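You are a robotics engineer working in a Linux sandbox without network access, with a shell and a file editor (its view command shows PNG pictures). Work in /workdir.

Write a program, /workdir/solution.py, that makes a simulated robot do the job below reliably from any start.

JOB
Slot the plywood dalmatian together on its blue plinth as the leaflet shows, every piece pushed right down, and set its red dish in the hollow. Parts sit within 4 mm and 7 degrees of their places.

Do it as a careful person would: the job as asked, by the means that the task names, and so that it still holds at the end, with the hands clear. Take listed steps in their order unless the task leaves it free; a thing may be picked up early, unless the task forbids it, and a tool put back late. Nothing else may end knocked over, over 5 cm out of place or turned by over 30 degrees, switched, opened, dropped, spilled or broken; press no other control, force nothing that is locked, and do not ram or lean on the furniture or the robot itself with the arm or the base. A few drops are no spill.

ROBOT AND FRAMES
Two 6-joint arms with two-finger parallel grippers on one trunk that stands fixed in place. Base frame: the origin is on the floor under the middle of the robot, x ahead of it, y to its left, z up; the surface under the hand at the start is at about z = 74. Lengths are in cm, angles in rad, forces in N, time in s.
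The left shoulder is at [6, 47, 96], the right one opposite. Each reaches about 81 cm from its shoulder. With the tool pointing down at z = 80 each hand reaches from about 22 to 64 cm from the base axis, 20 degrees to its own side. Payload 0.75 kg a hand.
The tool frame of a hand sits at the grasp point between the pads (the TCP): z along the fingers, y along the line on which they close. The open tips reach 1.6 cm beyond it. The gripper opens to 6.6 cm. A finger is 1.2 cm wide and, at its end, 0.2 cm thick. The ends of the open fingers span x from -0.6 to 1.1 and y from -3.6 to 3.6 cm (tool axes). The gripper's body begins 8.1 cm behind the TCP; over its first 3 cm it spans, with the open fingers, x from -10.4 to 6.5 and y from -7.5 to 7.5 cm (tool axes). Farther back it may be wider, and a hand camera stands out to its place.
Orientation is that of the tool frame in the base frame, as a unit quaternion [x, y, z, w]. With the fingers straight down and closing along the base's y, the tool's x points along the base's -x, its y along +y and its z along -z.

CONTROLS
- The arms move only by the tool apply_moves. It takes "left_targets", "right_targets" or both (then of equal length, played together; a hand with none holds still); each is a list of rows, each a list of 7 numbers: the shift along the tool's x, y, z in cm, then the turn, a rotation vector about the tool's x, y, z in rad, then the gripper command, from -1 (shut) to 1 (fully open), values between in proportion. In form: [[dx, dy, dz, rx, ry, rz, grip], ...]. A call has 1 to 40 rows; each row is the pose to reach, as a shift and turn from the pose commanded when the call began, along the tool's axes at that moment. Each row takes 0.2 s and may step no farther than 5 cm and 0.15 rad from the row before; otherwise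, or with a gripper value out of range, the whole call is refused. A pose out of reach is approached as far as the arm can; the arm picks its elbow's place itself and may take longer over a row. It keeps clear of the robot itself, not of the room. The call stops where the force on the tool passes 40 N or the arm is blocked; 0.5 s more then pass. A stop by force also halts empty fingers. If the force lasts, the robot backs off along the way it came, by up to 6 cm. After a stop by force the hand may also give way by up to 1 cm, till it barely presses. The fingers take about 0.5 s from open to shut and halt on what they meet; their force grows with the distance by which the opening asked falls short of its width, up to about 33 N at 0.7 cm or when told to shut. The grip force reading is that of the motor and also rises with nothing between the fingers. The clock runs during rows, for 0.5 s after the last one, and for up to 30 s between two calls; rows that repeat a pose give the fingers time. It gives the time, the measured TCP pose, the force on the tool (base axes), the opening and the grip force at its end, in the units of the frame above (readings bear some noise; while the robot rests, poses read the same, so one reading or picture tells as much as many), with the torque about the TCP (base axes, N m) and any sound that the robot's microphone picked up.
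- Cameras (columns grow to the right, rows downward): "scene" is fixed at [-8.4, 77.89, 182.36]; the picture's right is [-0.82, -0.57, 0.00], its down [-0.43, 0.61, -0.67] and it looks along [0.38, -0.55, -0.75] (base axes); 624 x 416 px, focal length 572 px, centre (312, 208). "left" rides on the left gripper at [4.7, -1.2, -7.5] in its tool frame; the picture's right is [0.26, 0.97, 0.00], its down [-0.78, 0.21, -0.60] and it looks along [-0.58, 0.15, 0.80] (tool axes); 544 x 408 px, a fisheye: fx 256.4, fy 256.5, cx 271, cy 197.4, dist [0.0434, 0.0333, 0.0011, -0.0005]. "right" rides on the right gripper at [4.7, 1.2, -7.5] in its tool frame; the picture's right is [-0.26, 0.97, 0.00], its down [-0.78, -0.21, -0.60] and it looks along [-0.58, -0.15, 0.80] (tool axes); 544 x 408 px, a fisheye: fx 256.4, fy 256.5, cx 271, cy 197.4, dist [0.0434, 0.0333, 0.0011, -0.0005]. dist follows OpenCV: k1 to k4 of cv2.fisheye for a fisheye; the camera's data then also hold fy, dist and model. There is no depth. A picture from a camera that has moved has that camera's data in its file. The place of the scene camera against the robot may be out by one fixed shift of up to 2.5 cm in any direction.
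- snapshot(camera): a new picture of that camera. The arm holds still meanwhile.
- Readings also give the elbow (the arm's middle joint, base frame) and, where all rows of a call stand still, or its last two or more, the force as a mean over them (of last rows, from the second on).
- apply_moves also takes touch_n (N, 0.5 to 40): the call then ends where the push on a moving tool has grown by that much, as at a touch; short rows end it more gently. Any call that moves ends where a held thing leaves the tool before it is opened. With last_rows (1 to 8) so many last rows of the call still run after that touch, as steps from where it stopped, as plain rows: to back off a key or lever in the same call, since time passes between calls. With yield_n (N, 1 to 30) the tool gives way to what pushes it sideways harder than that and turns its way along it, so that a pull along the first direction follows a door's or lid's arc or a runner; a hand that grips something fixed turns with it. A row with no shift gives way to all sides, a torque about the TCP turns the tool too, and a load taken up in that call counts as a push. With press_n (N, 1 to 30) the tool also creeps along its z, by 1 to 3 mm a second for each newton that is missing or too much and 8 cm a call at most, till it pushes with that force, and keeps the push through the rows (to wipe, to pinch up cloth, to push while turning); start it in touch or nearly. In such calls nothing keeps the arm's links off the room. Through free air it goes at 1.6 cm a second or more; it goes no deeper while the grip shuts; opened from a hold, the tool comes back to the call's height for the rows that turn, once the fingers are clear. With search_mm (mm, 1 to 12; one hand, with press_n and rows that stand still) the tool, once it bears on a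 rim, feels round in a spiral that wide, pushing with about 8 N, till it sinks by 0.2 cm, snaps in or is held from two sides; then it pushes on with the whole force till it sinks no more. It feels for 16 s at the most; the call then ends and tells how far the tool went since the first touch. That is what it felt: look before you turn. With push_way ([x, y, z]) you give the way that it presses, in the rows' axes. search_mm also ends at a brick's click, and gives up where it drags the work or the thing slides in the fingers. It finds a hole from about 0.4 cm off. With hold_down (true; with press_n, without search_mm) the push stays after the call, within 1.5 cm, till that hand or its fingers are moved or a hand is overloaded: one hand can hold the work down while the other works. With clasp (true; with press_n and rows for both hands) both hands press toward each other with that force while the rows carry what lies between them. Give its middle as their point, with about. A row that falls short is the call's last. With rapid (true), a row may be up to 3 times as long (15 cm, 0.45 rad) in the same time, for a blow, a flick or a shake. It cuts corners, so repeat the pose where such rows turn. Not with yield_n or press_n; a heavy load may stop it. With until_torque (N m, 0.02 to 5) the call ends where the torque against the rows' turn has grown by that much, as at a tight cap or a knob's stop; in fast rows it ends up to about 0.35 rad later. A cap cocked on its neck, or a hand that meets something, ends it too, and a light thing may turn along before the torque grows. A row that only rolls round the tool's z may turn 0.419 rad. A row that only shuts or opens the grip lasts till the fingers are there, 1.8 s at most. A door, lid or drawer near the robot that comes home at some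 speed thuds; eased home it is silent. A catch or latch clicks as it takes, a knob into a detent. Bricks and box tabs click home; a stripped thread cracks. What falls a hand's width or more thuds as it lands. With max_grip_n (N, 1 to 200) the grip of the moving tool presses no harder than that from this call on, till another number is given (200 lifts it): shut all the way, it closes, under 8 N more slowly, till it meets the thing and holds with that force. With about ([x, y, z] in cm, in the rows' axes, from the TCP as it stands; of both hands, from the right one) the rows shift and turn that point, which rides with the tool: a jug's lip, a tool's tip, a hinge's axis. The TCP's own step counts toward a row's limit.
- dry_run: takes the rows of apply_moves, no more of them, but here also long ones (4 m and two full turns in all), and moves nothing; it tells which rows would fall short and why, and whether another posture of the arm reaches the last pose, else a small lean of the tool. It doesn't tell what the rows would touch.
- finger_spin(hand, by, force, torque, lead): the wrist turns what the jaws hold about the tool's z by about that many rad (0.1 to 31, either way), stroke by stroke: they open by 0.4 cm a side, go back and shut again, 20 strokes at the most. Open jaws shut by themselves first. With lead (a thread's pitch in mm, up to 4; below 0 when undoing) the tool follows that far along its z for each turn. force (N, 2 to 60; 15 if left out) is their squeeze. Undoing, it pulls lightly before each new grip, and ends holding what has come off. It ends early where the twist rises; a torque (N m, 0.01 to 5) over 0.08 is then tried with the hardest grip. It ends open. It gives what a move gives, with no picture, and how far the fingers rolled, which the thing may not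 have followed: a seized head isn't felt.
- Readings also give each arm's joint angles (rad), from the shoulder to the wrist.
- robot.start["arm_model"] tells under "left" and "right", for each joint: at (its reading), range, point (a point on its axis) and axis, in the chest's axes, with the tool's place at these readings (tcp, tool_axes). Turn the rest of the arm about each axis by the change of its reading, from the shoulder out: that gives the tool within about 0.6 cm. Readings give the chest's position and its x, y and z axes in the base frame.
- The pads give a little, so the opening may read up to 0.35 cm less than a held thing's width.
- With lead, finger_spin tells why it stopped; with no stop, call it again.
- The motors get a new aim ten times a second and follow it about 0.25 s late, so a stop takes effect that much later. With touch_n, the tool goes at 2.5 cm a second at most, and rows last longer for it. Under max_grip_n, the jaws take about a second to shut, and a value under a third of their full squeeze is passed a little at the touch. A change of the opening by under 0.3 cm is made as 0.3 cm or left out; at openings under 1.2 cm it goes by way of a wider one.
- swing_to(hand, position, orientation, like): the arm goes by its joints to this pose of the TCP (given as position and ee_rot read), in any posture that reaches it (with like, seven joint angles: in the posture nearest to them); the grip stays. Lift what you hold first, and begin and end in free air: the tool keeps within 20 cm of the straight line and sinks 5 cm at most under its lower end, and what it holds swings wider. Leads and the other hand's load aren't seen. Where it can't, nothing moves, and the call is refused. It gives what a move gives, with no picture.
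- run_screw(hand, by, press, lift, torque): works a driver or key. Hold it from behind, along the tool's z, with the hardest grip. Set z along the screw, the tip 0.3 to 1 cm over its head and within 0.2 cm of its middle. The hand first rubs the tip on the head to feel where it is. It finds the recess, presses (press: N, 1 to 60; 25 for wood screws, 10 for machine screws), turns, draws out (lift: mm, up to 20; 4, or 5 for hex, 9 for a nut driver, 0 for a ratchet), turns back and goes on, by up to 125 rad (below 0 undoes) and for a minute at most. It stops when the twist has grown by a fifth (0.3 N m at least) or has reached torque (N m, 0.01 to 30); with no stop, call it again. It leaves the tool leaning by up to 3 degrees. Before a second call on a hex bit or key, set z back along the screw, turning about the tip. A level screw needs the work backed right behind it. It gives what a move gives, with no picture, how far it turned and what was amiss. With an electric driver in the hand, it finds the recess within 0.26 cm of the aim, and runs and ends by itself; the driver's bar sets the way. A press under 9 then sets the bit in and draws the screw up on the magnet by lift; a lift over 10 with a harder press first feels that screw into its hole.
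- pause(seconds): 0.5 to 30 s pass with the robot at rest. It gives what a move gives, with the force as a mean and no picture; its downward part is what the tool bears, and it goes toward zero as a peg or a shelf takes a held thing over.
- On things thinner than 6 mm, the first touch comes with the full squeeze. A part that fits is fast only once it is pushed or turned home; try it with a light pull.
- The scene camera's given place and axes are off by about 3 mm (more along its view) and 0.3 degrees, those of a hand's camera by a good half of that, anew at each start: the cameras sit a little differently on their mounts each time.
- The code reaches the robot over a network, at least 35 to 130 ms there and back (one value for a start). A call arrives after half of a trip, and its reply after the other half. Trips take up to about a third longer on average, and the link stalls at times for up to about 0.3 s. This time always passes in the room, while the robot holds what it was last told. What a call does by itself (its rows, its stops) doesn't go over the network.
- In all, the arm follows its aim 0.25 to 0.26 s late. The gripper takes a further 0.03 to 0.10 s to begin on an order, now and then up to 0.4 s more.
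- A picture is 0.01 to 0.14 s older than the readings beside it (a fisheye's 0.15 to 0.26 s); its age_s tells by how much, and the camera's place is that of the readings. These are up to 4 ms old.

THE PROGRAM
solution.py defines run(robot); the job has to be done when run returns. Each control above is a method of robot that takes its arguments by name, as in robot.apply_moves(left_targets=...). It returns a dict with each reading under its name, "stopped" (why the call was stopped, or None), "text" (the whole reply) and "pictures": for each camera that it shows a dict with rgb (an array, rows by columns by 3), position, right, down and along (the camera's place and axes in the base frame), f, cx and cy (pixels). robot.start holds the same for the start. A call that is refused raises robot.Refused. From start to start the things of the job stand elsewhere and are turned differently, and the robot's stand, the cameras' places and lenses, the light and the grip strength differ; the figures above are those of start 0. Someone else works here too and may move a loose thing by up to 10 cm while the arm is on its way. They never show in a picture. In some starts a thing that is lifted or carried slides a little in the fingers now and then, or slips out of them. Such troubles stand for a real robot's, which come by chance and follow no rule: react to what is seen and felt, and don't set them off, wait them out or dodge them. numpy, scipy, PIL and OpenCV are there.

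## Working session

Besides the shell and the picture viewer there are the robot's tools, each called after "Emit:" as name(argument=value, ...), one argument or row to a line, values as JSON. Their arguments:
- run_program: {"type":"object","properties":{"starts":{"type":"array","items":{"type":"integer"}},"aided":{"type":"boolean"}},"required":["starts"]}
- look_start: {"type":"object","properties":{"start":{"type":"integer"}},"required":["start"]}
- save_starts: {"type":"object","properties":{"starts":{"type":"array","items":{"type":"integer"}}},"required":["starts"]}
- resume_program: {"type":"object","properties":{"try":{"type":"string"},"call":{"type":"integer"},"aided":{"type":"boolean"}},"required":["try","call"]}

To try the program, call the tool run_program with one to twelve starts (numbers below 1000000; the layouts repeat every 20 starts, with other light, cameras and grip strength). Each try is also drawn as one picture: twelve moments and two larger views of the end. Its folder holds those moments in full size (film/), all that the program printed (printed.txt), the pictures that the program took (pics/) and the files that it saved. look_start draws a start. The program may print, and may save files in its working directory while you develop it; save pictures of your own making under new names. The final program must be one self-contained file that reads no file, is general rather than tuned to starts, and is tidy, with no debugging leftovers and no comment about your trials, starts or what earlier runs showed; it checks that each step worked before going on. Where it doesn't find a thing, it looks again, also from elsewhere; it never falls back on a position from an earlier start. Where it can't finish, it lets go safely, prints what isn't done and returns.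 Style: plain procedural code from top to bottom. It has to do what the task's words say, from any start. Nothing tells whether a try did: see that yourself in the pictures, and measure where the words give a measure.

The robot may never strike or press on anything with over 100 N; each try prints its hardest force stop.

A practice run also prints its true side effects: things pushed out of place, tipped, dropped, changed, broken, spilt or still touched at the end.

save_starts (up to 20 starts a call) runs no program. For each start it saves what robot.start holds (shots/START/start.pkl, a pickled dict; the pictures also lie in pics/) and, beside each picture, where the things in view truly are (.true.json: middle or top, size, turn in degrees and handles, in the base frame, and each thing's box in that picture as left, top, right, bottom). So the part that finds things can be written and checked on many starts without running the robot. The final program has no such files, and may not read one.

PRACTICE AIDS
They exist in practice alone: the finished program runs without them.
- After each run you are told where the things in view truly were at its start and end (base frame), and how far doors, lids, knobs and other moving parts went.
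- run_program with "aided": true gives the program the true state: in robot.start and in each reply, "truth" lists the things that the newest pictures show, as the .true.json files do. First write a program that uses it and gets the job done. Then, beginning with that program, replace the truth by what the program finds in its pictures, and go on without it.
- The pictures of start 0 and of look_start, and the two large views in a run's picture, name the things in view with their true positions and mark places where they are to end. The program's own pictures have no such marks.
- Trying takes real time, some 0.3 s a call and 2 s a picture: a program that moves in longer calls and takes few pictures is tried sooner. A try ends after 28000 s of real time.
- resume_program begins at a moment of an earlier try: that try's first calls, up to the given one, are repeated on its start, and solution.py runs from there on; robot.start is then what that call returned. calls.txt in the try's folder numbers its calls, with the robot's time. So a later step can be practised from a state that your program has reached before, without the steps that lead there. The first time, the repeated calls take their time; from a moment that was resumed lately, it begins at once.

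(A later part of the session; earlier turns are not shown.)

View /tmp/m0.png

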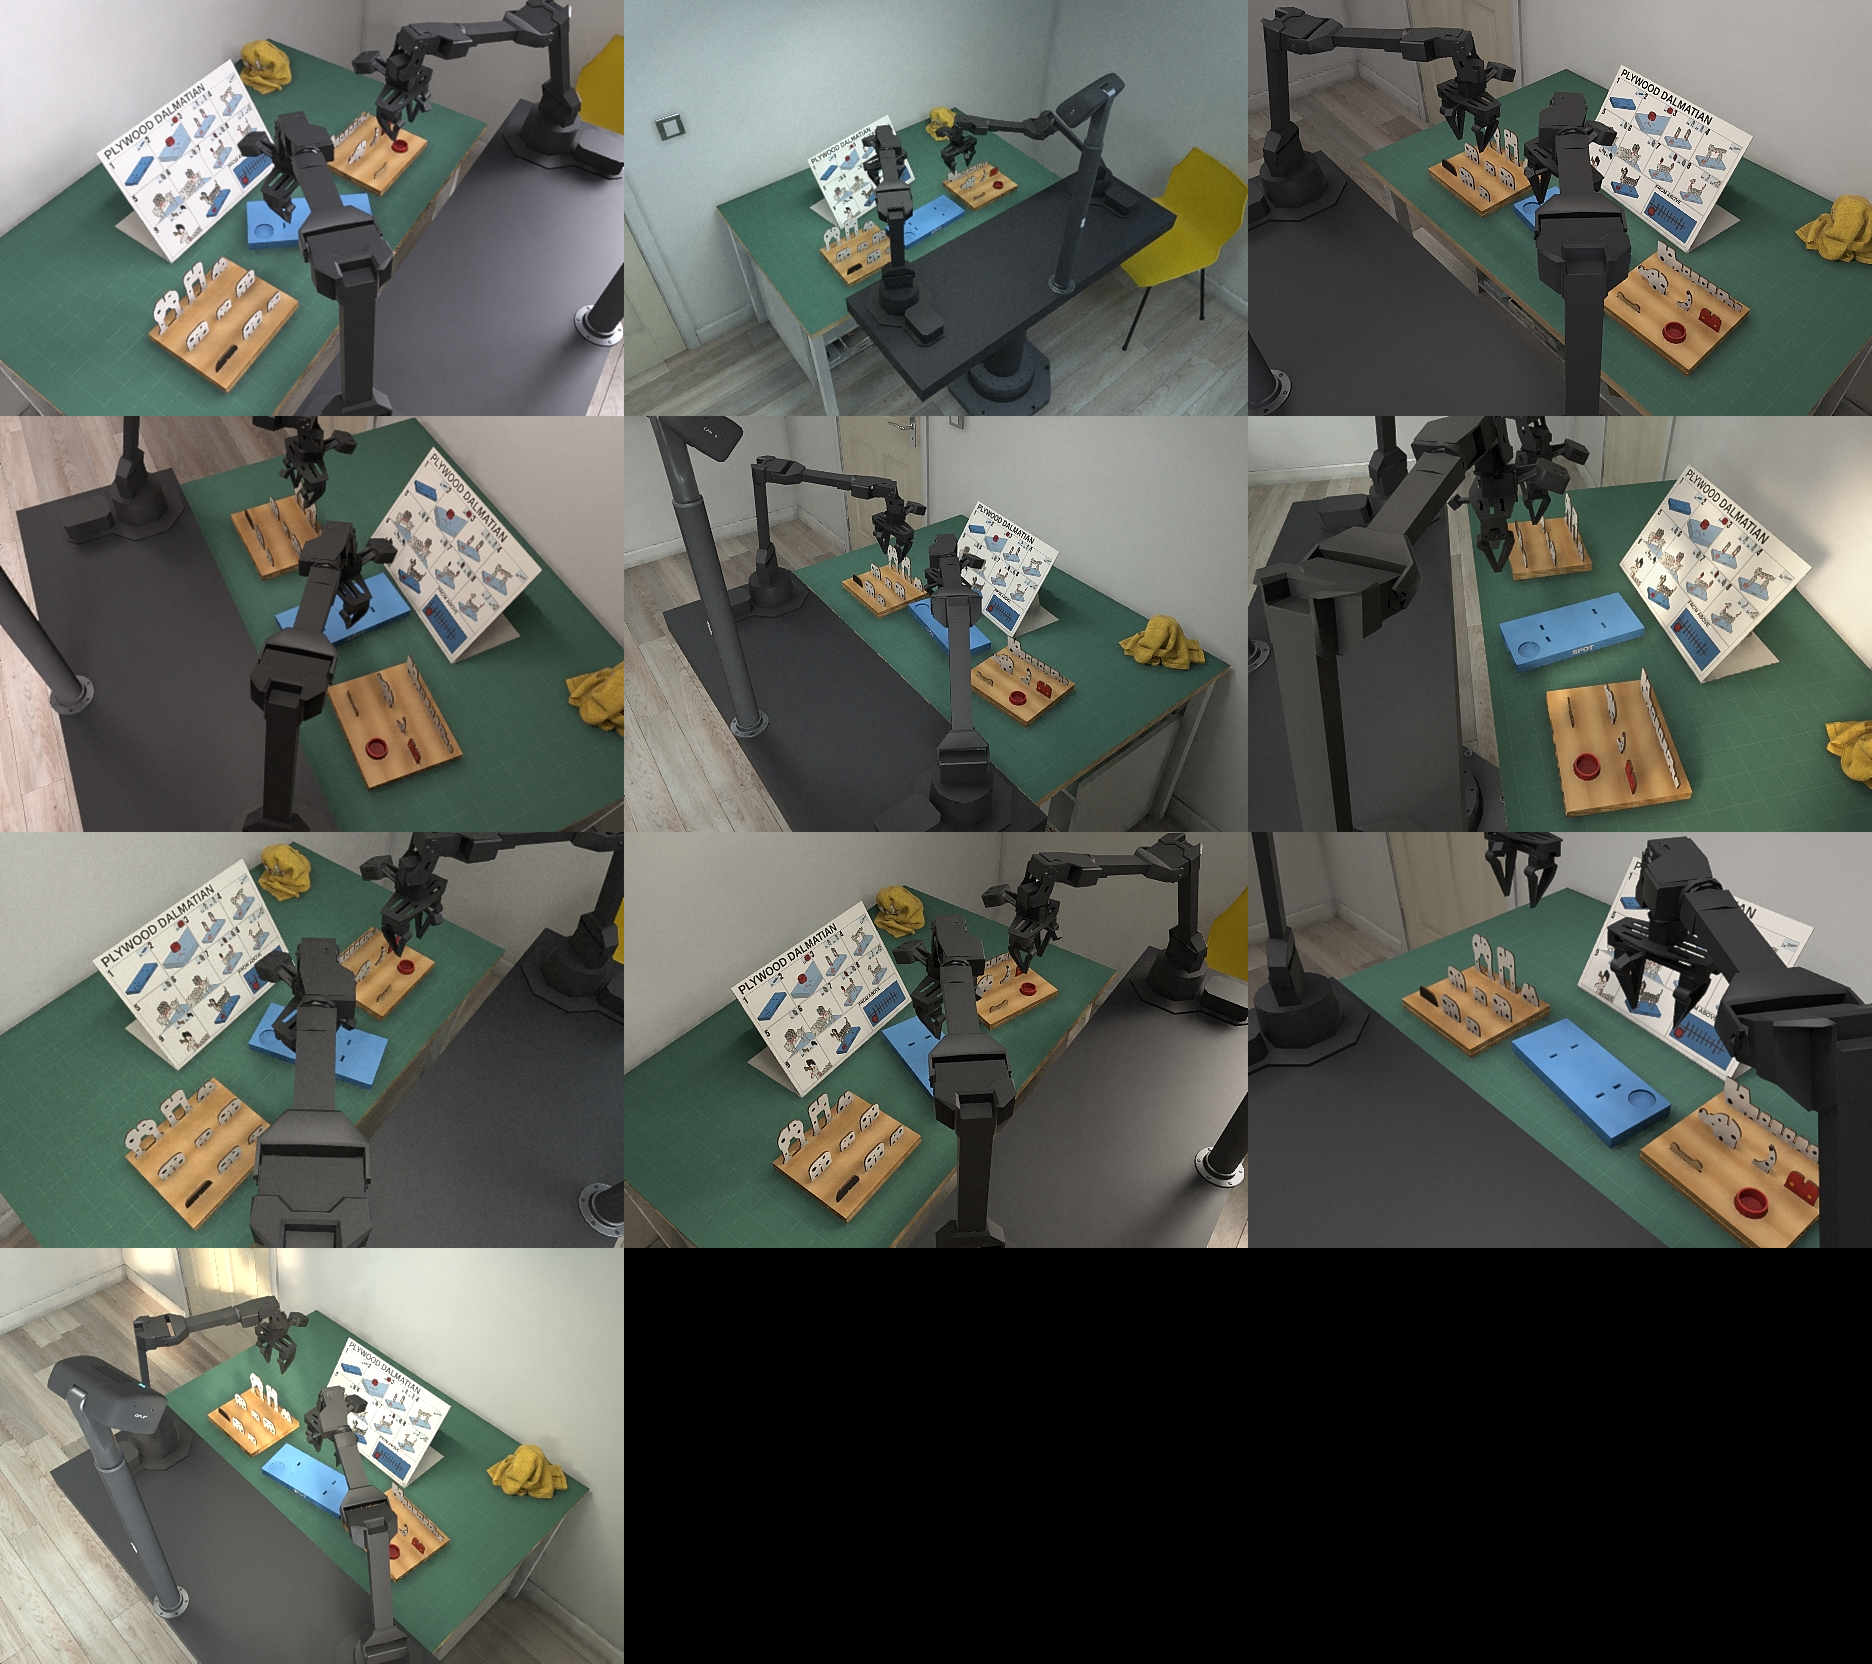

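```bash
cd /workdir; cat > /tmp/a.py <<'E'
import json,pickle,numpy as np
seen={}
for s in range(20):
    for c in ['scene','left','right']:
        d=json.load(open(f'shots/{s}/pics/000_{c}.true.json'))
        for t in d['things']:
            seen.setdefault(t['name'],[]).append((s,t))
for n,l in seen.items():
    print(n,len(l),set(tuple(t['size']) for s,t in l), set(k for s,t in l for k in t))
for n in seen:
    if 'hold' in n or 'leaf' in n or 'rack' in n:
        for s,t in seen[n][:6]: print(s,t)
E
python3 /tmp/a.py; python3 - <<'E'
import pickle
from PIL import Image
st=pickle.load(open('/workdir/shots/19/start.pkl','rb'))
ims=[Image.fromarray(st['pictures'][c]['rgb']) for c in ['scene','left','right']]
ims[0].resize((1248,832),Image.LANCZOS).save('/tmp/x.png')
E
```

```text
blue dog plinth 60 {(30.0, 13.0, 2.8)} {'box', 'size', 'yaw', 'centre', 'foot_top_z', 'name', 'tilt'}
hind legs 60 {(7.0, 0.4, 11.0)} {'box', 'size', 'yaw', 'centre', 'foot_top_z', 'name', 'tilt'}
front legs 60 {(6.0, 0.4, 11.0)} {'box', 'size', 'yaw', 'centre', 'foot_top_z', 'name', 'tilt'}
rump 60 {(5.2, 0.4, 5.5)} {'box', 'size', 'yaw', 'centre', 'foot_top_z', 'name', 'tilt'}
large rib 180 {(5.8, 0.4, 6.0)} {'box', 'size', 'yaw', 'centre', 'foot_top_z', 'name', 'tilt'}
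small rib 120 {(4.2, 0.4, 4.4)} {'box', 'size', 'yaw', 'centre', 'foot_top_z', 'name', 'tilt'}
black ears 60 {(6.4, 0.4, 4.1)} {'box', 'size', 'yaw', 'centre', 'foot_top_z', 'name', 'tilt'}
backbone 60 {(22.0, 0.4, 6.4)} {'box', 'size', 'yaw', 'centre', 'foot_top_z', 'name', 'tilt'}
dog head 60 {(7.8, 0.4, 6.6)} {'box', 'size', 'yaw', 'centre', 'foot_top_z', 'name', 'tilt'}
dog tail 57 {(3.1, 0.4, 6.6)} {'box', 'size', 'yaw', 'centre', 'foot_top_z', 'name', 'tilt'}
red collar 60 {(4.6, 0.4, 5.1)} {'box', 'size', 'yaw', 'centre', 'foot_top_z', 'name', 'tilt'}
plywood bone 60 {(6.0, 0.4, 2.9)} {'box', 'size', 'yaw', 'centre', 'foot_top_z', 'name', 'tilt'}
toy dog dish 60 {(4.6, 4.6, 2.4)} {'box', 'size', 'yaw', 'centre', 'foot_top_z', 'name', 'tilt'}
rib holder 3 {(24.0, 21.0, 2.4)} {'box', 'size', 'yaw', 'centre', 'foot_top_z', 'name', 'tilt'}
13 {'name': 'rib holder', 'centre': [38.5, 41.5, 75.2], 'size': [24.0, 21.0, 2.4], 'yaw': -90.0, 'tilt': 0, 'foot_top_z': [74.0, 76.4], 'box': [157, 248, 308, 376]}
13 {'name': 'rib holder', 'centre': [38.5, 41.5, 75.2], 'size': [24.0, 21.0, 2.4], 'yaw': -90.0, 'tilt': 0, 'foot_top_z': [74.0, 76.4], 'box': [236, -42, 466, 163]}
13 {'name': 'rib holder', 'centre': [38.5, 41.5, 75.2], 'size': [24.0, 21.0, 2.4], 'yaw': -90.0, 'tilt': 0, 'foot_top_z': [74.0, 76.4], 'box': [452, -19, 593, 156]}
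```

View /tmp/x.png

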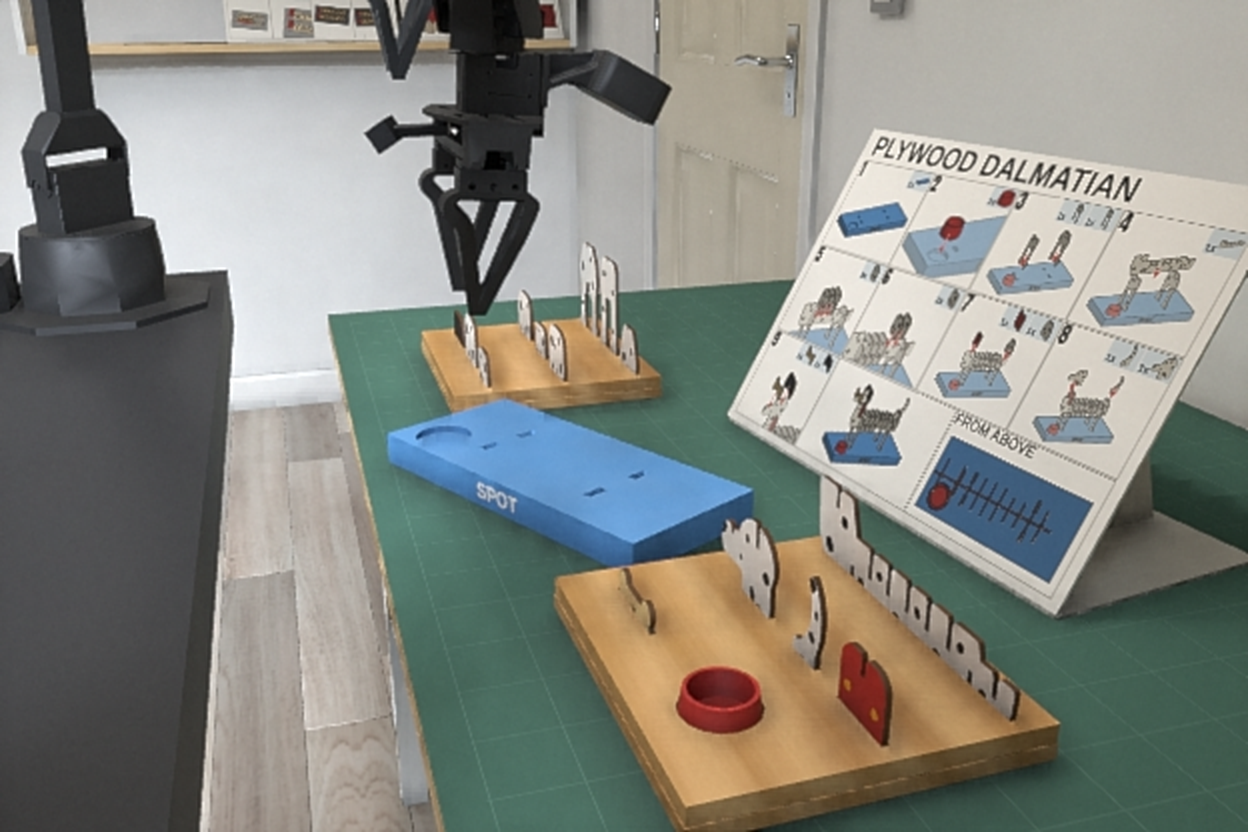

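```bash
cd /workdir; mkdir -p dev; cat > /tmp/a.py <<'E'
import pickle,numpy as np
st=pickle.load(open('/workdir/shots/0/start.pkl','rb'))
c=st['pictures']['scene']
def ray(u,v): 
    d=c['along']+c['right']*(u-c['cx'])/c['f']+c['down']*(v-c['cy'])/c['f']; return d
def onz(u,v,z):
    d=ray(u,v); return c['position']+d*(z-c['position'][2])/d[2]
print(onz(172,262,74), onz(115,227,74))
for z in (90,95,100): print(z,onz(97,155,z),onz(232,59,z))
st=pickle.load(open('/workdir/shots/19/start.pkl','rb'))
c=st['pictures']['scene']
print(onz(727/2,413/2,74), onz(1057/2,615/2,74))
for z in (90,95,100): print(z,onz(875/2,129/2,z))
E
python3 /tmp/a.py
```

```text
[64.04910086 31.0738967  74.        ] [83.12952301 31.3178202  74.        ]
90 [89.90806893 25.33025829 90.        ] [ 89.34037483 -23.29244755  90.        ]
95 [84.58606434 28.17563192 95.        ] [ 84.04910291 -17.81483562  95.        ]
100 [ 79.26405974  31.02100555 100.        ] [ 78.757831   -12.33722369 100.        ]
[64.50414275 28.45409053 74.        ] [ 70.86234823 -16.15876849  74.        ]
90 [136.36145995 131.67396592  90.        ]
95 [112.04432504  87.90283741  95.        ]
100 [ 87.72719012  44.13170891 100.        ]
```

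```bash
cd /workdir; cat > dev/base0.py <<'E'
import numpy as np, pickle, time
from scipy.spatial.transform import Rotation as Rot
CAM={'left':(np.array([4.7,-1.2,-7.5]),np.array([[0.26,0.97,0],[-0.78,0.21,-0.60],[-0.58,0.15,0.80]]).T),
     'right':(np.array([4.7,1.2,-7.5]),np.array([[-0.26,0.97,0],[-0.78,-0.21,-0.60],[-0.58,-0.15,0.80]]).T)}
DOWN=np.diag([-1.,1,-1])
def rz(a): return Rot.from_euler('z',a,degrees=True).as_matrix()
def ry(a): return Rot.from_euler('y',a,degrees=True).as_matrix()
def rx(a): return Rot.from_euler('x',a,degrees=True).as_matrix()
S={}
LOG=[]
def note(r,tag=''):
    S['r']=r
    LOG.append((tag,{k:v for k,v in r.items()},{h:(S[h][0].copy(),S[h][1].copy()) for h in ('left','right') if h in S}))
    return r
def meas(h):
    r=S['r']; return np.array(r[h+'_position']),Rot.from_quat(r[h+'_ee_rot']).as_matrix()
def init(robot):
    S['robot']=robot; S['r']=robot.start
    for h in ('left','right'):
        p,R=meas(h); S[h]=(p,R); S[h+'g']=1.0
def goto(h,p,R,g=None,step=3.0,tag='',hold=1,**kw):
    p0,R0=S[h]; p=np.array(p,float)
    if g is None: g=S[h+'g']
    d=R0.T@(p-p0); w=Rot.from_matrix(R0.T@R).as_rotvec()
    n=max(1,int(np.ceil(max(np.linalg.norm(d)/step,np.linalg.norm(w)/0.13))))
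    rows=[list(d*k/n)+list(w*k/n)+[g] for k in range(1,n+1)]
    rows+= [rows[-1]]*hold
    r=S['robot'].apply_moves(**{h+'_targets':[[float(x) for x in row] for row in rows]},**kw)
    S[h]=(p,R); S[h+'g']=g
    note(r,tag)
    pm,Rm=meas(h)
    print(tag,h,'cmd',p.round(2),'err',(pm-p).round(2),'rot',np.degrees(Rot.from_matrix(Rm@R.T).as_rotvec()).round(2),'F',r[h+'_force'],'w',r[h+'_gripper_width'],r[h+'_grasp_force'],r['stopped'])
    return r
def snap(c,tag=''):
    r=S['robot'].snapshot(camera=c); note(r,'snap '+tag); return r
def dump():
    pickle.dump(LOG,open('log.pkl','wb'))
E
cat dev/base0.py > solution.py; cat >> solution.py <<'E'
def run(robot):
    init(robot)
    goto('right',[30,-25,105],DOWN)
    print(S['r']['text']); print(S['r'].keys(), S['r']['pictures'].keys())
    R=ry(-20)@DOWN@rz(0)
    for h,ys in (('left',(25,14.5,4,-6.5)),):
        for s in (23,14.5,7):
            for y in ys:
                c=np.array([64+0.5*s,y,74+0.866*s])
                cp,cR=CAM[h]
                al=R@cR[:,2]
                cam=c-al*14.5+np.array([0,0,1.0])
                goto(h,cam-R@cp,R)
                r=snap(h)
            ys=ys[::-1]
    print(r['text'], r.keys())
    goto('left',[40,25,100],DOWN)
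    dump()
E
```

```text
(no output)
```

Emit:
run_program(
  starts=[0],
  aided=true,
)

```text
start 0: the program ran to its end; ended at 26 s after 26 calls; force stops 0; side effects: none; picture: runs/003_start0/film.png
truly, at the start (base frame, cm): blue dog plinth middle [44.3, 3.8, 75.4], turned -140.0 degrees; hind legs middle [51.8, 43.7, 80.7], turned -90.0 degrees; front legs middle [51.8, 35.5, 80.7], turned -90.0 degrees; rump middle [51.8, 28.3, 77.9], turned -90.0 degrees; large rib middle [44.3, 43.6, 78.2], turned -90.0 degrees; small rib middle [44.3, 35.7, 77.4], turned -90.0 degrees; large rib middle [44.3, 28.4, 78.2], turned -90.0 degrees; black ears middle [36.8, 43.7, 77.3], turned -90.0 degrees; large rib middle [36.8, 35.4, 78.2], turned -90.0 degrees; small rib middle [36.8, 28.3, 77.4], turned -90.0 degrees; backbone middle [52.9, -26.5, 78.4], turned -92.0 degrees; dog head middle [45.6, -20.0, 78.5], turned -92.0 degrees; dog tail middle [45.3, -28.4, 78.5], turned -92.0 degrees; red collar middle [45.0, -34.6, 77.7], turned -92.0 degrees; plywood bone middle [38.1, -19.6, 76.7], turned -92.0 degrees; toy dog dish middle [38.6, -30.9, 76.4], turned -92.0 degrees
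truly, at the end (base frame, cm): blue dog plinth middle [44.3, 3.8, 75.4], turned -140.0 degrees; hind legs middle [52.3, 22.1, 75.7], turned 93.0 degrees; front legs middle [45.7, 22.3, 80.8], turned -106.0 degrees; rump middle [45.0, 19.2, 77.9], turned -113.0 degrees; large rib middle [44.0, 36.4, 78.2], turned -113.0 degrees; small rib middle [40.9, 29.0, 77.4], turned -113.0 degrees; large rib middle [38.1, 22.4, 78.2], turned -113.0 degrees; black ears middle [37.2, 39.4, 77.3], turned -113.0 degrees; large rib middle [34.0, 31.7, 78.2], turned -113.0 degrees; backbone middle [52.9, -26.5, 78.4], turned -92.0 degrees; dog head middle [45.6, -20.0, 78.5], turned -92.0 degrees; dog tail middle [45.3, -28.4, 78.5], turned -92.0 degrees; red collar middle [45.0, -34.6, 77.7], turned -92.0 degrees; plywood bone middle [38.1, -19.6, 76.7], turned -92.0 degrees; toy dog dish middle [38.6, -30.9, 76.4], turned -92.0 degrees; backbone holder middle [44.6, -26.1, 75.2], turned -92.0 degrees
, 0.719]
left_elbow: [15.0, 39.09, 124.17]
right_position: [30.01, -24.96, 104.78]
right_ee_rot: [-0.001, 1.0, 0.001, -0.004]
right_force: [3.6, 3.8, 1.4]
right_wrist_torque: [-0.09, 0.0, -0.05]
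right_gripper_width: 6.59
right_grasp_force: 0.0
right_joint angles: [0.738, -0.106, 0.0, 1.733, 0.007, 1.52, 0.735]
right_elbow: [8.02, -45.11, 126.5]
right joints allow a turn about the tool's z of: [2.269, -3.665]
chest position: [-0.0, -0.01, 96.0]
chest axes: [[1.0, 0.0, 0.0], [0.0, 1.0, 0.0], [0.0, 0.0, 1.0]]
dict_keys(['stopped', 'text', 'clock', 'left_position', 'left_ee_rot', 'left_force', 'left_wrist_torque', 'left_gripper_width', 'left_grasp_force', 'left_joint angles', 'left_elbow', 'right_position', 'right_ee_rot', 'right_force', 'right_wrist_torque', 'right_gripper_width', 'right_grasp_force', 'right_joint angles', 'right_elbow', "right joints allow a turn about the tool's z of", 'chest position', 'chest axes', 'truth', 'pictures']) dict_keys([])
 left cmd [70.61 24.02 97.5 ] err [-8.45 -1.1  -0.17] rot [ 0.25  6.33 -0.07] F [-1.9, -0.2, -0.5] w 6.59 0.1 None
 left cmd [70.61 13.52 97.5 ] err [-8.27  9.36  0.45] rot [-0.15  5.52  0.21] F [-3.4, 2.6, 0.7] w 6.59 0.0 None
 left cmd [70.61  3.03 97.5 ] err [-8.37 19.65  0.4 ] rot [0.   5.52 0.  ] F [-2.4, 2.2, 0.2] w 6.59 0.1 None
 left cmd [70.61 -7.48 97.5 ] err [-8.49 29.85  0.4 ] rot [ 0.04  5.52 -0.23] F [-3.2, 1.6, 0.8] w 6.59 0.0 None
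 left cmd [66.36 -7.48 90.14] err [-9.55 30.16 -0.81] rot [ 0.96  7.26 -0.18] F [1.4, -1.1, -2.5] w 6.59 0.1 None
 left cmd [66.36  3.03 90.14] err [-9.19 29.54  0.21] rot [-0.02  6.22  0.11] F [7.1, -2.8, -0.9] w 6.59 0.0 None
 left cmd [66.36 13.52 90.14] err [-9.06 29.44 -0.07] rot [-0.45  6.22 -0.08] F [7.3, -0.5, -1.6] w 6.59 0.1 None
 left cmd [66.36 24.02 90.14] err [-9.52 29.38 -0.03] rot [-0.92  5.99 -0.05] F [-1.0, -0.1, -1.1] w 6.59 0.1 None
 left cmd [62.61 24.02 83.65] err [-9.73 29.16  0.29] rot [-1.    5.99 -0.29] F [6.7, 0.3, -2.0] w 6.59 0.1 None
 left cmd [62.61 13.52 83.65] err [-9.41 32.08  1.  ] rot [0.01 4.94 2.56] F [-0.1, 9.6, 4.2] w 6.46 0.1 None
 left cmd [62.61  3.03 83.65] err [-9.74 29.52  1.48] rot [-0.32  5.05 -0.17] F [-3.5, 2.2, 2.2] w 6.59 0.0 None
 left cmd [62.61 -7.48 83.65] err [-9.91 29.9   1.31] rot [ 0.06  5.3  -0.34] F [-5.3, 2.8, 0.2] w 6.59 0.1 None
taken dict_keys(['stopped', 'text', 'taken', 'truth', 'pictures'])
 left cmd [ 40.  25. 100.] err [-8.39 29.39  2.51] rot [-1.49  5.84  0.11] F [0.8, 0.4, -2.7] w 6.59 0.1 None
```

```bash
cd /workdir; ls runs/003_start0 runs/003_start0/pics | head -40; cat runs/003_start0/calls.txt | cut -c1-200 | head; python3 - <<'E'
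import pickle
L=pickle.load(open('runs/003_start0/log.pkl','rb'))
for i in (1,3,5): print(L[i][1]['text']); print('--')
print(L[2][1]['truth'][:2] if isinstance(L[2][1]['truth'],list) else L[2][1]['truth'])
print({k:v for k,v in L[2][1]['pictures']['left'].items() if k!='rgb'})
E
```

```text
runs/003_start0:
calls.txt
film
film.png
log.pkl
pics
printed.txt
solution.py

runs/003_start0/pics:
000_left.json
000_left.png
000_right.json
000_right.png
000_scene.json
000_scene.png
003_left.json
003_left.png
006_left.json
006_left.png
008_left.json
008_left.png
010_left.json
010_left.png
012_left.json
012_left.png
015_left.json
015_left.png
017_left.json
017_left.png
019_left.json
019_left.png
022_left.json
022_left.png
024_left.json
024_left.png
026_left.json
026_left.png
029_left.json
029_left.png
1 2.2 s apply_moves
2 4.9 s apply_moves
3 5.0 s snapshot
4 5.9 s apply_moves
5 6.0 s snapshot
6 6.8 s apply_moves
7 7.0 s snapshot
8 7.8 s apply_moves
9 7.9 s snapshot
10 9.5 s apply_moves
clock: 4.9
left_position: [62.16, 22.92, 97.33]
left_ee_rot: [0.001, 0.993, 0.002, 0.119]
left_force: [-1.9, -0.2, -0.5]
left_wrist_torque: [-0.03, 0.07, 0.06]
left_gripper_width: 6.59
left_grasp_force: 0.1
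left_joint angles: [0.438, 0.981, 0.0, 0.288, -0.105, 1.66, 0.415]
left_elbow: [31.61, 35.01, 107.79]
left hand out of reach, approached as far as the arm can: row 10 (row 10: the arm is stretched; short by 2.8 cm and 0.035 rad)
right_position: [29.95, -25.01, 104.76]
right_ee_rot: [-0.001, 1.0, 0.001, -0.004]
right_force: [3.4, 3.3, 1.1]
right_wrist_torque: [-0.08, -0.01, -0.03]
right_gripper_width: 6.59
right_grasp_force: 0.1
right_joint angles: [0.738, -0.108, 0.0, 1.737, 0.007, 1.52, 0.735]
right_elbow: [8.0, -45.2, 126.5]
left joints allow a turn about the tool's z of: [3.316, -2.618]
chest position: [-0.0, -0.01, 96.0]
chest axes: [[1.0, 0.0, 0.0], [0.0, 1.0, 0.0], [0.0, 0.0, 1.0]]
--
clock: 5.9
left_position: [62.34, 22.89, 97.95]
left_ee_rot: [-0.002, 0.992, -0.001, 0.126]
left_force: [-3.4, 2.6, 0.7]
left_wrist_torque: [-0.08, -0.05, 0.03]
left_gripper_width: 6.59
left_grasp_force: 0.0
left_joint angles: [0.438, 0.986, 0.0, 0.255, -0.106, 1.669, 0.417]
left_elbow: [31.6, 35.0, 107.6]
left hand out of reach, approached as far as the arm can: row 1 (row 1: the arm is stretched; short by 2.4 cm and 0.0 rad)
right_position: [29.95, -25.01, 104.75]
right_ee_rot: [-0.001, 1.0, 0.001, -0.004]
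right_force: [2.5, 3.0, 0.8]
right_wrist_torque: [-0.07, 0.02, -0.06]
right_gripper_width: 6.59
right_grasp_force: 0.0
right_joint angles: [0.738, -0.108, 0.0, 1.737, 0.007, 1.52, 0.735]
right_elbow: [8.0, -45.2, 126.5]
left joints allow a turn about the tool's z of: [3.491, -2.618]
chest position: [-0.0, -0.01, 96.0]
chest axes: [[1.0, 0.0, 0.0], [0.0, 1.0, 0.0], [0.0, 0.0, 1.0]]
--
clock: 6.8
left_position: [62.24, 22.67, 97.9]
left_ee_rot: [0.0, 0.992, 0.0, 0.126]
left_force: [-2.4, 2.2, 0.2]
left_wrist_torque: [-0.04, 0.02, -0.02]
left_gripper_width: 6.59
left_grasp_force: 0.1
left_joint angles: [0.443, 0.993, 0.0, 0.243, -0.106, 1.676, 0.419]
left_elbow: [31.61, 34.78, 107.4]
left hand out of reach, approached as far as the arm can: row 1 (row 1: the arm is stretched; short by 2.4 cm and 0.0 rad)
right_position: [29.94, -25.02, 104.75]
right_ee_rot: [-0.001, 1.0, 0.001, -0.004]
right_force: [3.8, 3.8, 0.6]
right_wrist_torque: [-0.06, 0.0, -0.04]
right_gripper_width: 6.59
right_grasp_force: 0.2
right_joint angles: [0.738, -0.108, 0.0, 1.737, 0.007, 1.52, 0.735]
right_elbow: [8.0, -45.2, 126.5]
left joints allow a turn about the tool's z of: [3.491, -2.618]
chest position: [-0.0, -0.01, 96.0]
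chest axes: [[1.0, 0.0, 0.0], [0.0, 1.0, 0.0], [0.0, 0.0, 1.0]]
--
[{'name': 'blue dog plinth', 'centre': [44.3, 3.8, 75.4], 'size': [30.0, 13.0, 2.8], 'yaw': -140.0, 'tilt': 0, 'foot_top_z': [74.0, 76.8]}, {'name': 'hind legs', 'centre': [51.8, 43.7, 80.7], 'size': [7.0, 0.4, 11.0], 'yaw': -90.0, 'tilt': 0, 'foot_top_z': [75.2, 86.2]}]
{'position': array([ 56.05,  21.56, 103.43]), 'right': array([-0.2469,  0.9671, -0.0602]), 'down': array([0.6109, 0.2037, 0.7651]), 'along': array([ 0.7522,  0.1521, -0.6411]), 'f': 256.4, 'cx': 271.0, 'cy': 197.4, 'fy': 256.5, 'dist': array([ 0.0434,  0.0333,  0.0011, -0.0005]), 'model': 'fisheye', 'age_s': 0.208}
```

```bash
cd /workdir; cat > dev/kin.py <<'E'
import numpy as np
from scipy.spatial.transform import Rotation as Rot
def fk(model,q,chest=np.array([0,0,96.])):
    T=np.eye(4); pts=[]
    for i in range(7):
        a=np.array(model['axis'][i]); p=np.array(model['point'][i])
        pts.append(T[:3,:3]@p+T[:3,3]+chest)
        if not a.any(): continue
        R=Rot.from_rotvec(a/np.linalg.norm(a)*(q[i]-model['at'][i])).as_matrix()
        A=np.eye(4);A[:3,:3]=R;A[:3,3]=p-R@p
        T=T@A
    return T[:3,:3]@np.array(model['tcp'])+T[:3,3]+chest, T[:3,:3]@np.array(model['tool_axes']).T, np.array(pts)
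E
python3 - <<'E'
import sys; sys.path.insert(0,'dev')
from kin import *
import pickle
np.set_printoptions(precision=2,suppress=True)
st=pickle.load(open('shots/0/start.pkl','rb'))
for h in ('left','right'):
    m=st['arm_model'][h]
    p,R,pts=fk(m,[0]*7); print(h,p,'\n',R,'\n',pts)
m=st['arm_model']['left']
for q4 in (0.035,0.1,0.15,0.25,0.4,0.6):
    p,R,pts=fk(m,[0,1,0,q4,0,0,0]); print(q4,np.linalg.norm(pts[5]-pts[1]))
L=pickle.load(open('runs/003_start0/log.pkl','rb'))
for t,r,c in L:
    if 'left_position' in r:
        p,R,pts=fk(m,r['left_joint angles']); print(p-r['left_position'],np.linalg.norm(pts[5]-pts[1]).round(2),r['left_joint angles'])
# table edges
c=st['pictures']['scene']
def onz(u,v,z):
    d=c['along']+c['right']*(u-c['cx'])/c['f']+c['down']*(v-c['cy'])/c['f']; return c['position']+d*(z-c['position'][2])/d[2]
print(onz(487,121,74),onz(268,40,74),onz(270,415,74),onz(335,330,74))
E
```

```text
left [ 11.94  47.   175.98] 
 [[ 1.  0. -0.]
 [-0.  1.  0.]
 [ 0.  0.  1.]] 
 [[  6.    47.    91.2 ]
 [  6.    47.    96.  ]
 [  6.    47.    96.  ]
 [ 11.95  46.99 126.  ]
 [ 11.96  47.   146.  ]
 [ 11.95  47.   156.  ]
 [ 11.95  47.   166.49]]
right [ 11.94 -47.   175.98] 
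 [[ 1. -0. -0.]
 [ 0.  1.  0.]
 [ 0. -0.  1.]] 
 [[  6.   -47.    91.19]
 [  6.   -47.    96.  ]
 [  6.   -47.    96.  ]
 [ 11.95 -47.   126.  ]
 [ 11.95 -47.   146.01]
 [ 11.95 -47.   156.  ]
 [ 11.95 -47.   166.49]]
0.035 60.39334575138416
0.1 60.51977107453024
0.15 60.57353521990837
0.25 60.56749478874013
0.4 60.27471811525725
0.6 59.357802683495635
[ 0.03  0.03 -0.04] 47.92 [0.723, 0.206, 0.0, 1.513, 0.005, 1.443, 0.719]
[ 0.04  0.06 -0.09] 60.53 [0.438, 0.981, 0.0, 0.288, -0.105, 1.66, 0.415]
[0.02 0.03 0.03] 60.56 [0.438, 0.986, 0.0, 0.255, -0.106, 1.669, 0.417]
[-0.01 -0.03  0.02] 60.57 [0.443, 0.993, 0.0, 0.243, -0.106, 1.676, 0.419]
[-0.02 -0.04  0.06] 60.57 [0.449, 0.991, 0.0, 0.246, -0.108, 1.674, 0.421]
[-0.03 -0.04 -0.05] 54.09 [0.489, 0.674, 0.0, 1.131, -0.129, 1.152, 0.525]
[ 0.01 -0.   -0.04] 50.53 [0.302, 0.522, 0.0, 1.365, -0.084, 1.028, 0.337]
[-0.05 -0.06 -0.02] 48.58 [0.084, 0.461, 0.0, 1.477, -0.014, 0.965, 0.091]
[ 0.02  0.03 -0.03] 48.44 [-0.145, 0.456, 0.0, 1.485, 0.059, 0.963, -0.171]
[0.02 0.   0.03] 43.18 [-0.154, 0.436, 0.0, 1.751, 0.082, 0.717, -0.211]
[ 0.06 -0.02  0.05] 42.86 [0.04, 0.412, 0.0, 1.766, -0.037, 0.703, 0.11]
[-0.04  0.06 -0.04] 44.89 [0.33, 0.459, 0.0, 1.669, -0.112, 0.77, 0.398]
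[-0.04 -0.04 -0.04] 49.03 [0.534, 0.585, 0.0, 1.452, -0.166, 0.89, 0.618]
[ 0.02 -0.03 -0.01] 39.05 [-0.278, -0.225, 0.0, 1.937, -0.003, 1.538, -0.278]
[ 24.04 -59.12  74.  ] [103.48 -56.69  74.  ] [23.  46.8 74. ] [22.82 24.3  74.  ]
```

```bash
cd /workdir; python3 - <<'E'
from PIL import Image
fs=['003','012','017']
M=Image.new('RGB',(1632,816))
for i,f in enumerate(['003','012']):
    M.paste(Image.open(f'runs/003_start0/pics/{f}_left.png').rotate(180).resize((1088,816),Image.LANCZOS).crop((136,0,952,816)),(i*816,0))
M.save('/tmp/x.png')
E
```

```text
(no output)
```

View /tmp/x.png

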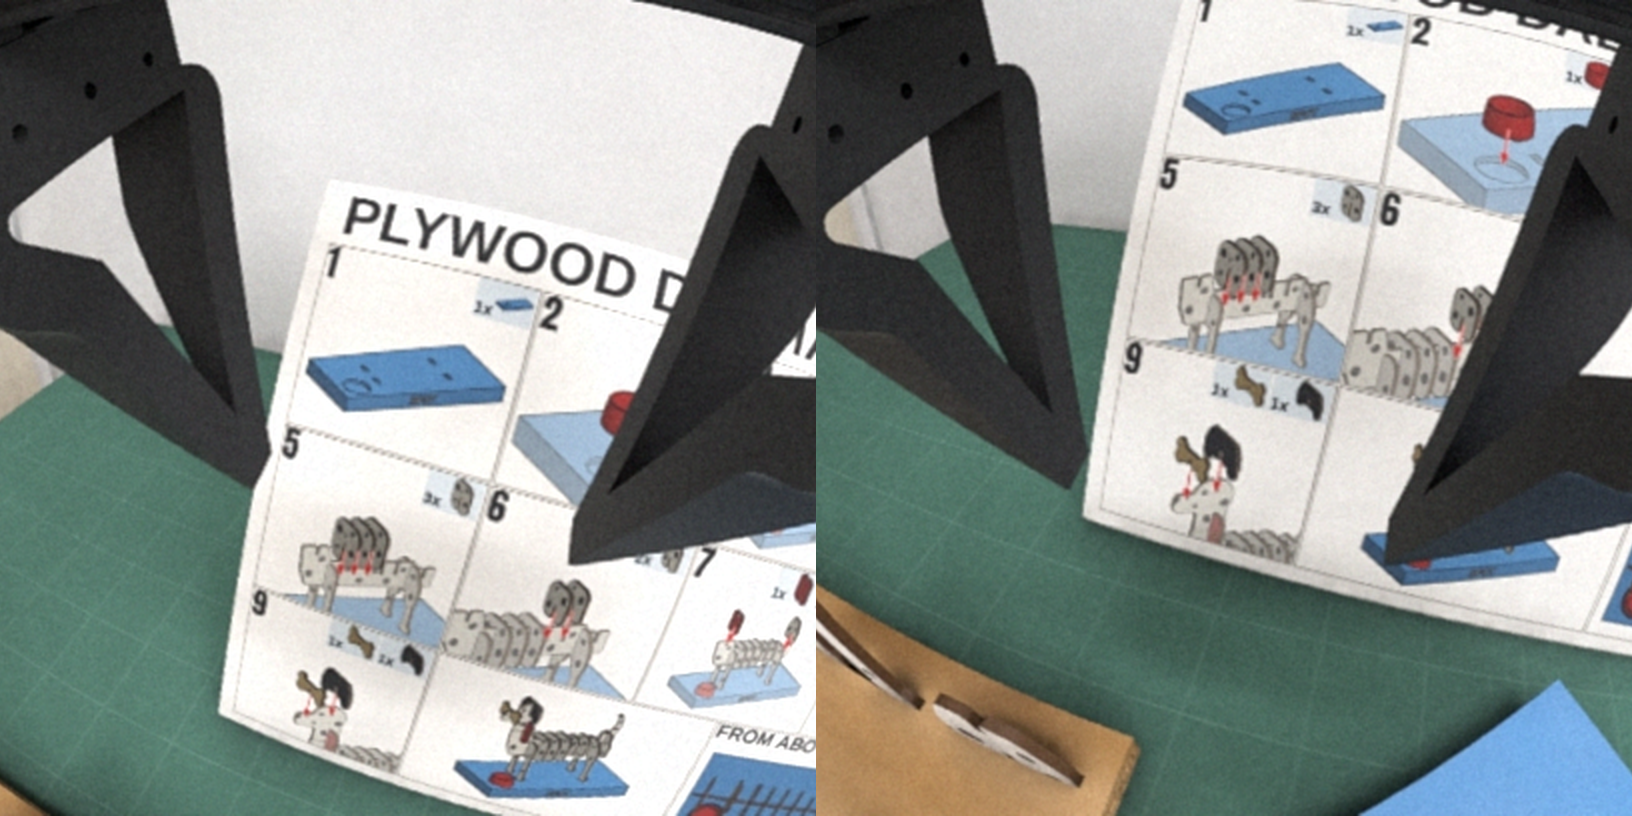

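```bash
cd /workdir; cat > dev/base0.py <<'E'
import numpy as np, pickle, time
from scipy.spatial.transform import Rotation as Rot
CAM={'left':(np.array([4.7,-1.2,-7.5]),np.array([[0.26,0.97,0],[-0.78,0.21,-0.60],[-0.58,0.15,0.80]]).T),
     'right':(np.array([4.7,1.2,-7.5]),np.array([[-0.26,0.97,0],[-0.78,-0.21,-0.60],[-0.58,-0.15,0.80]]).T)}
SH={'left':np.array([6,47,96.]),'right':np.array([6,-47,96.])}
DOWN=np.diag([-1.,1,-1])
def rz(a): return Rot.from_euler('z',a,degrees=True).as_matrix()
def ry(a): return Rot.from_euler('y',a,degrees=True).as_matrix()
def rx(a): return Rot.from_euler('x',a,degrees=True).as_matrix()
def reach(h,p,R): return np.linalg.norm(np.array(p)-20*R[:,2]-SH[h])
S={}
LOG=[]
def note(r,tag=''):
    if 'left_position' in r: S['r']=r
    LOG.append((tag,{k:v for k,v in r.items()},{h:(S[h][0].copy(),S[h][1].copy()) for h in ('left','right') if h in S}))
    return r
def meas(h):
    r=S['r']; return np.array(r[h+'_position']),Rot.from_quat(r[h+'_ee_rot']).as_matrix()
def init(robot):
    S['robot']=robot; S['r']=robot.start
    for h in ('left','right'):
        p,R=meas(h); S[h]=(p,R); S[h+'g']=1.0
    note(robot.start,'start')
def goto(h,p,R,g=None,step=3.0,tag='',hold=1,quiet=False,**kw):
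    p0,R0=S[h]; p=np.array(p,float)
    if reach(h,p,R)>60.2: print('UNREACHABLE',tag,h,p,reach(h,p,R)); return None
    if g is None: g=S[h+'g']
    d=R0.T@(p-p0); w=Rot.from_matrix(R0.T@R).as_rotvec()
    n=max(1,int(np.ceil(max(np.linalg.norm(d)/step,np.linalg.norm(w)/0.13))))
    rows=[list(d*k/n)+list(w*k/n)+[g] for k in range(1,n+1)]
    rows+= [rows[-1]]*hold
    r=S['robot'].apply_moves(**{h+'_targets':[[float(x) for x in row] for row in rows]},**kw)
    S[h]=(p,R); S[h+'g']=g
    note(r,tag)
    pm,Rm=meas(h)
    if not quiet: print(tag,h,'cmd',p.round(2),'err',(pm-p).round(2),'rot',np.degrees(Rot.from_matrix(Rm@R.T).as_rotvec()).round(2),'F',r[h+'_force'],'w',r[h+'_gripper_width'],r[h+'_grasp_force'],r['stopped'])
    if r['stopped'] or 'as far as' in r['text']:
        print([l for l in r['text'].split('\n') if ': [' not in l]); S[h]=(pm,Rm)
    return r
def snap(c,tag=''):
    r=S['robot'].snapshot(camera=c); note(r,'snap '+tag); return r
def dump():
    pickle.dump(LOG,open('log.pkl','wb'))
def lookpose(h,c,dist,yaw,pitch,up=0.3):
    R=rz(yaw)@ry(-pitch)@DOWN
    cp,cR=CAM[h]; al=R@(cR[:,2]-up*cR[:,1]); al/=np.linalg.norm(al)
    return np.array(c)-al*dist-R@cp,R
E
cat dev/base0.py > solution.py; cat >> solution.py <<'E'
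def run(robot):
    init(robot)
    goto('right',[30,-25,105],DOWN)
    print(robot.dry_run(left_targets=[[0,0,1,0,0,0,1]])['text'])
    for h,ys,yaw in (('left',(10,),-30),('right',(-1,-11),25)):
        for s in (23,14.5,6.5):
            for y in ys:
                c=np.array([59+0.5*s,y,74+0.866*s])
                p,R=lookpose(h,c,15,yaw,50 if s>10 else 32,0.1)
                if goto(h,p,R): snap(h,'leaf')
            ys=ys[::-1]
        goto(h,[35,30 if h=='left' else -30,100],DOWN)
    for h,cs in (('left',[(46.8,38,82),(46.8,30,82),(46.8,23,79),(39.3,24,78),(39.3,31,78),(39.3,38,78),(31.8,38,78),(31.8,31,78),(31.8,24,78)]),
                 ('right',[(47.5,-22,79),(47.2,-29,79),(46.8,-36,79),(39.1,-37,78),(39.6,-31,78),(40,-23,79),(33,-22,77),(33,-33,77)])):
        for c in cs:
            p,R=lookpose(h,c,15,-15 if h=='left' else 15,25,0.0)
            p[2]=max(p[2],84.5)
            goto(h,p,R); snap(h,'piece')
        goto(h,[30,30 if h=='left' else -30,100],DOWN)
    dump()
E
python3 - <<'E'
exec(open('/workdir/dev/base0.py').read())
for h,ys,yaw in (('left',(10,),-30),('right',(-1,-11),25)):
        for s in (23,14.5,6.5):
            for y in ys:
                c=np.array([59+0.5*s,y,74+0.866*s])
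                p,R=lookpose(h,c,15,yaw,50 if s>10 else 32,0.1); print(h,p.round(1),reach(h,p,R).round(1), ((p+1.6*R[:,2]-c)@[-.866,0,.5]).round(1))
for c in [(46.8,38,82),(46.8,23,79),(31.8,31,78)]:
    p,R=lookpose('left',c,15,-15,25,0); print(p.round(1))
E
```

```text
left [65.  12.3 95.2] 54.5 3.9
left [60.8 12.3 87.8] 49.8 3.9
left [57.4 12.  82.7] 51.7 4.4
right [64.8 -2.8 95.2] 59.9 4.1
right [ 64.8 -12.8  95.2] 54.2 4.1
right [60.6 -2.8 87.8] 55.7 4.1
right [ 60.6 -12.8  87.8] 49.5 4.1
right [57.2 -2.5 82.7] 57.8 4.5
right [ 57.2 -12.5  82.7] 51.4 4.5
[41.2 38.4 84.4]
[41.2 23.4 81.4]
[26.2 31.4 80.4]
```

Emit:
run_program(
  starts=[3],
  aided=true,
)

```text
start 3: the program ran to its end; ended at 55 s after 58 calls; force stops 0; side effects: none; picture: runs/004_start3/film.png
truly, at the start (base frame, cm): blue dog plinth middle [41.6, 0.6, 75.4], turned 2.0 degrees; hind legs middle [46.8, 38.7, 80.7], turned -90.0 degrees; front legs middle [46.8, 30.5, 80.7], turned -90.0 degrees; rump middle [46.8, 23.3, 77.9], turned -90.0 degrees; large rib middle [39.3, 38.7, 78.2], turned -90.0 degrees; small rib middle [39.3, 30.7, 77.4], turned -90.0 degrees; large rib middle [39.3, 23.5, 78.2], turned -90.0 degrees; black ears middle [31.8, 38.7, 77.3], turned -90.0 degrees; large rib middle [31.8, 30.5, 78.2], turned -90.0 degrees; small rib middle [31.8, 23.3, 77.4], turned -90.0 degrees; backbone middle [47.2, -29.6, 78.4], turned -94.0 degrees; dog head middle [40.2, -22.9, 78.5], turned -94.0 degrees; dog tail middle [39.6, -31.2, 78.5], turned -94.0 degrees; red collar middle [39.1, -37.5, 77.7], turned -94.0 degrees; plywood bone middle [32.8, -22.3, 76.7], turned -94.0 degrees; toy dog dish middle [32.8, -33.5, 76.4], turned -94.0 degrees
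truly, at the end (base frame, cm): blue dog plinth middle [41.6, 0.6, 75.4], turned 2.0 degrees; hind legs middle [46.8, 38.7, 80.7], turned -90.0 degrees; front legs middle [46.8, 30.5, 80.7], turned -90.0 degrees; rump middle [46.8, 23.3, 77.9], turned -90.0 degrees; large rib middle [39.3, 38.7, 78.2], turned -90.0 degrees; small rib middle [39.3, 30.7, 77.4], turned -90.0 degrees; large rib middle [39.3, 23.5, 78.2], turned -90.0 degrees; black ears middle [31.8, 38.7, 77.3], turned -90.0 degrees; large rib middle [31.8, 30.5, 78.2], turned -90.0 degrees; small rib middle [31.8, 23.3, 77.4], turned -90.0 degrees; backbone middle [47.2, -29.6, 78.4], turned -94.0 degrees; dog head middle [40.2, -22.9, 78.5], turned -94.0 degrees; dog tail middle [39.6, -31.2, 78.5], turned -94.0 degrees; red collar middle [39.1, -37.5, 77.7], turned -94.0 degrees; plywood bone middle [32.8, -22.3, 76.7], turned -94.0 degrees; toy dog dish middle [32.8, -33.5, 76.4], turned -94.0 degrees
 6.6 0.0 None
 right cmd [57.22 -2.54 82.68] err [ 0.28 -0.42 -0.14] rot [-0.03  0.54 -0.6 ] F [-9.4, -8.5, 0.8] w 6.6 0.1 None
 right cmd [ 57.22 -12.54  82.68] err [-0.28  0.09 -1.03] rot [-0.54  1.25 -0.2 ] F [7.0, 5.7, -3.5] w 6.6 0.0 None
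 right cmd [ 35. -30. 100.] err [ 0.13  0.34 -0.35] rot [0.46 0.   0.57] F [4.4, 2.4, 0.5] w 6.6 0.0 None
 left cmd [41.18 38.42 84.5 ] err [ 0.17 -0.89  0.27] rot [-0.93 -0.54 -0.26] F [1.0, -1.3, 3.1] w 6.6 0.1 None
 left cmd [41.18 30.42 84.5 ] err [-0.06 -0.08  0.12] rot [-0.36 -0.11  0.1 ] F [-4.1, 2.2, 0.4] w 6.6 0.2 None
 left cmd [41.18 23.42 84.5 ] err [-0.07  0.17  0.04] rot [-0.22 -0.13  0.01] F [-3.1, 3.8, 1.3] w 6.6 0.2 None
 left cmd [33.68 24.42 84.5 ] err [ 0.29  0.15 -0.05] rot [ 0.19 -0.18  0.22] F [2.8, -3.0, -2.7] w 6.6 0.1 None
 left cmd [33.68 31.42 84.5 ] err [ 0.08 -0.47 -0.01] rot [-0.34 -0.11 -0.01] F [2.8, -3.5, -2.3] w 6.6 0.1 None
 left cmd [33.68 38.42 84.5 ] err [ 0.08 -0.55 -0.19] rot [-0.65  0.04 -0.09] F [3.8, -1.9, -1.6] w 6.6 0.1 None
 left cmd [26.18 38.42 84.5 ] err [ 0.46 -0.32 -0.02] rot [-0.57 -0.67  0.18] F [3.4, -0.2, -2.0] w 6.6 0.1 None
 left cmd [26.18 31.42 84.5 ] err [-0.11  0.23 -0.06] rot [-0.3  -0.48  0.12] F [-2.2, 3.2, 0.8] w 6.6 0.0 None
 left cmd [26.18 24.42 84.5 ] err [0.13 0.24 0.09] rot [-0.04 -0.63 -0.05] F [-1.8, 3.9, 1.3] w 6.6 0.0 None
 left cmd [ 30.  30. 100.] err [-0.13  0.01 -0.28] rot [-0.23 -0.23 -0.34] F [-4.1, 1.0, -1.8] w 6.6 0.1 None
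 right cmd [ 41.88 -22.42  84.5 ] err [ 0.3  -0.    0.71] rot [ 0.63 -0.07 -0.27] F [-0.3, -1.1, 2.5] w 6.6 0.2 None
 right cmd [ 41.58 -29.42  84.5 ] err [ 0.23  0.28 -0.15] rot [0.26 0.47 0.02] F [4.3, 3.3, -1.5] w 6.6 0.1 None
 right cmd [ 41.18 -36.42  84.5 ] err [ 0.1   0.37 -0.24] rot [0.59 0.51 0.09] F [4.3, 2.2, -2.6] w 6.6 0.1 None
 right cmd [ 33.48 -37.42  84.5 ] err [ 0.23  0.19 -0.05] rot [ 0.6   0.15 -0.26] F [5.0, 0.3, -1.7] w 6.6 0.1 None
 right cmd [ 33.98 -31.42  84.5 ] err [-0.1  -0.15  0.1 ] rot [ 0.36  0.11 -0.2 ] F [-3.0, -3.5, 1.5] w 6.6 0.0 None
 right cmd [ 34.38 -23.42  84.5 ] err [-0.24 -0.06  0.39] rot [ 0.12 -0.03 -0.14] F [-2.8, -4.3, 0.6] w 6.6 0.1 None
 right cmd [ 27.38 -22.42  84.5 ] err [0.37 0.29 0.08] rot [ 0.15 -0.25 -0.15] F [3.5, 3.6, -2.3] w 6.6 0.0 None
 right cmd [ 27.38 -33.42  84.5 ] err [0.31 0.44 0.32] rot [ 0.46 -0.23  0.05] F [2.8, 4.7, -0.8] w 6.6 0.1 None
 right cmd [ 30. -30. 100.] err [-0.29  0.18  0.06] rot [ 0.34 -0.11  0.46] F [-3.9, -1.5, -1.8] w 6.6 0.0 None
```

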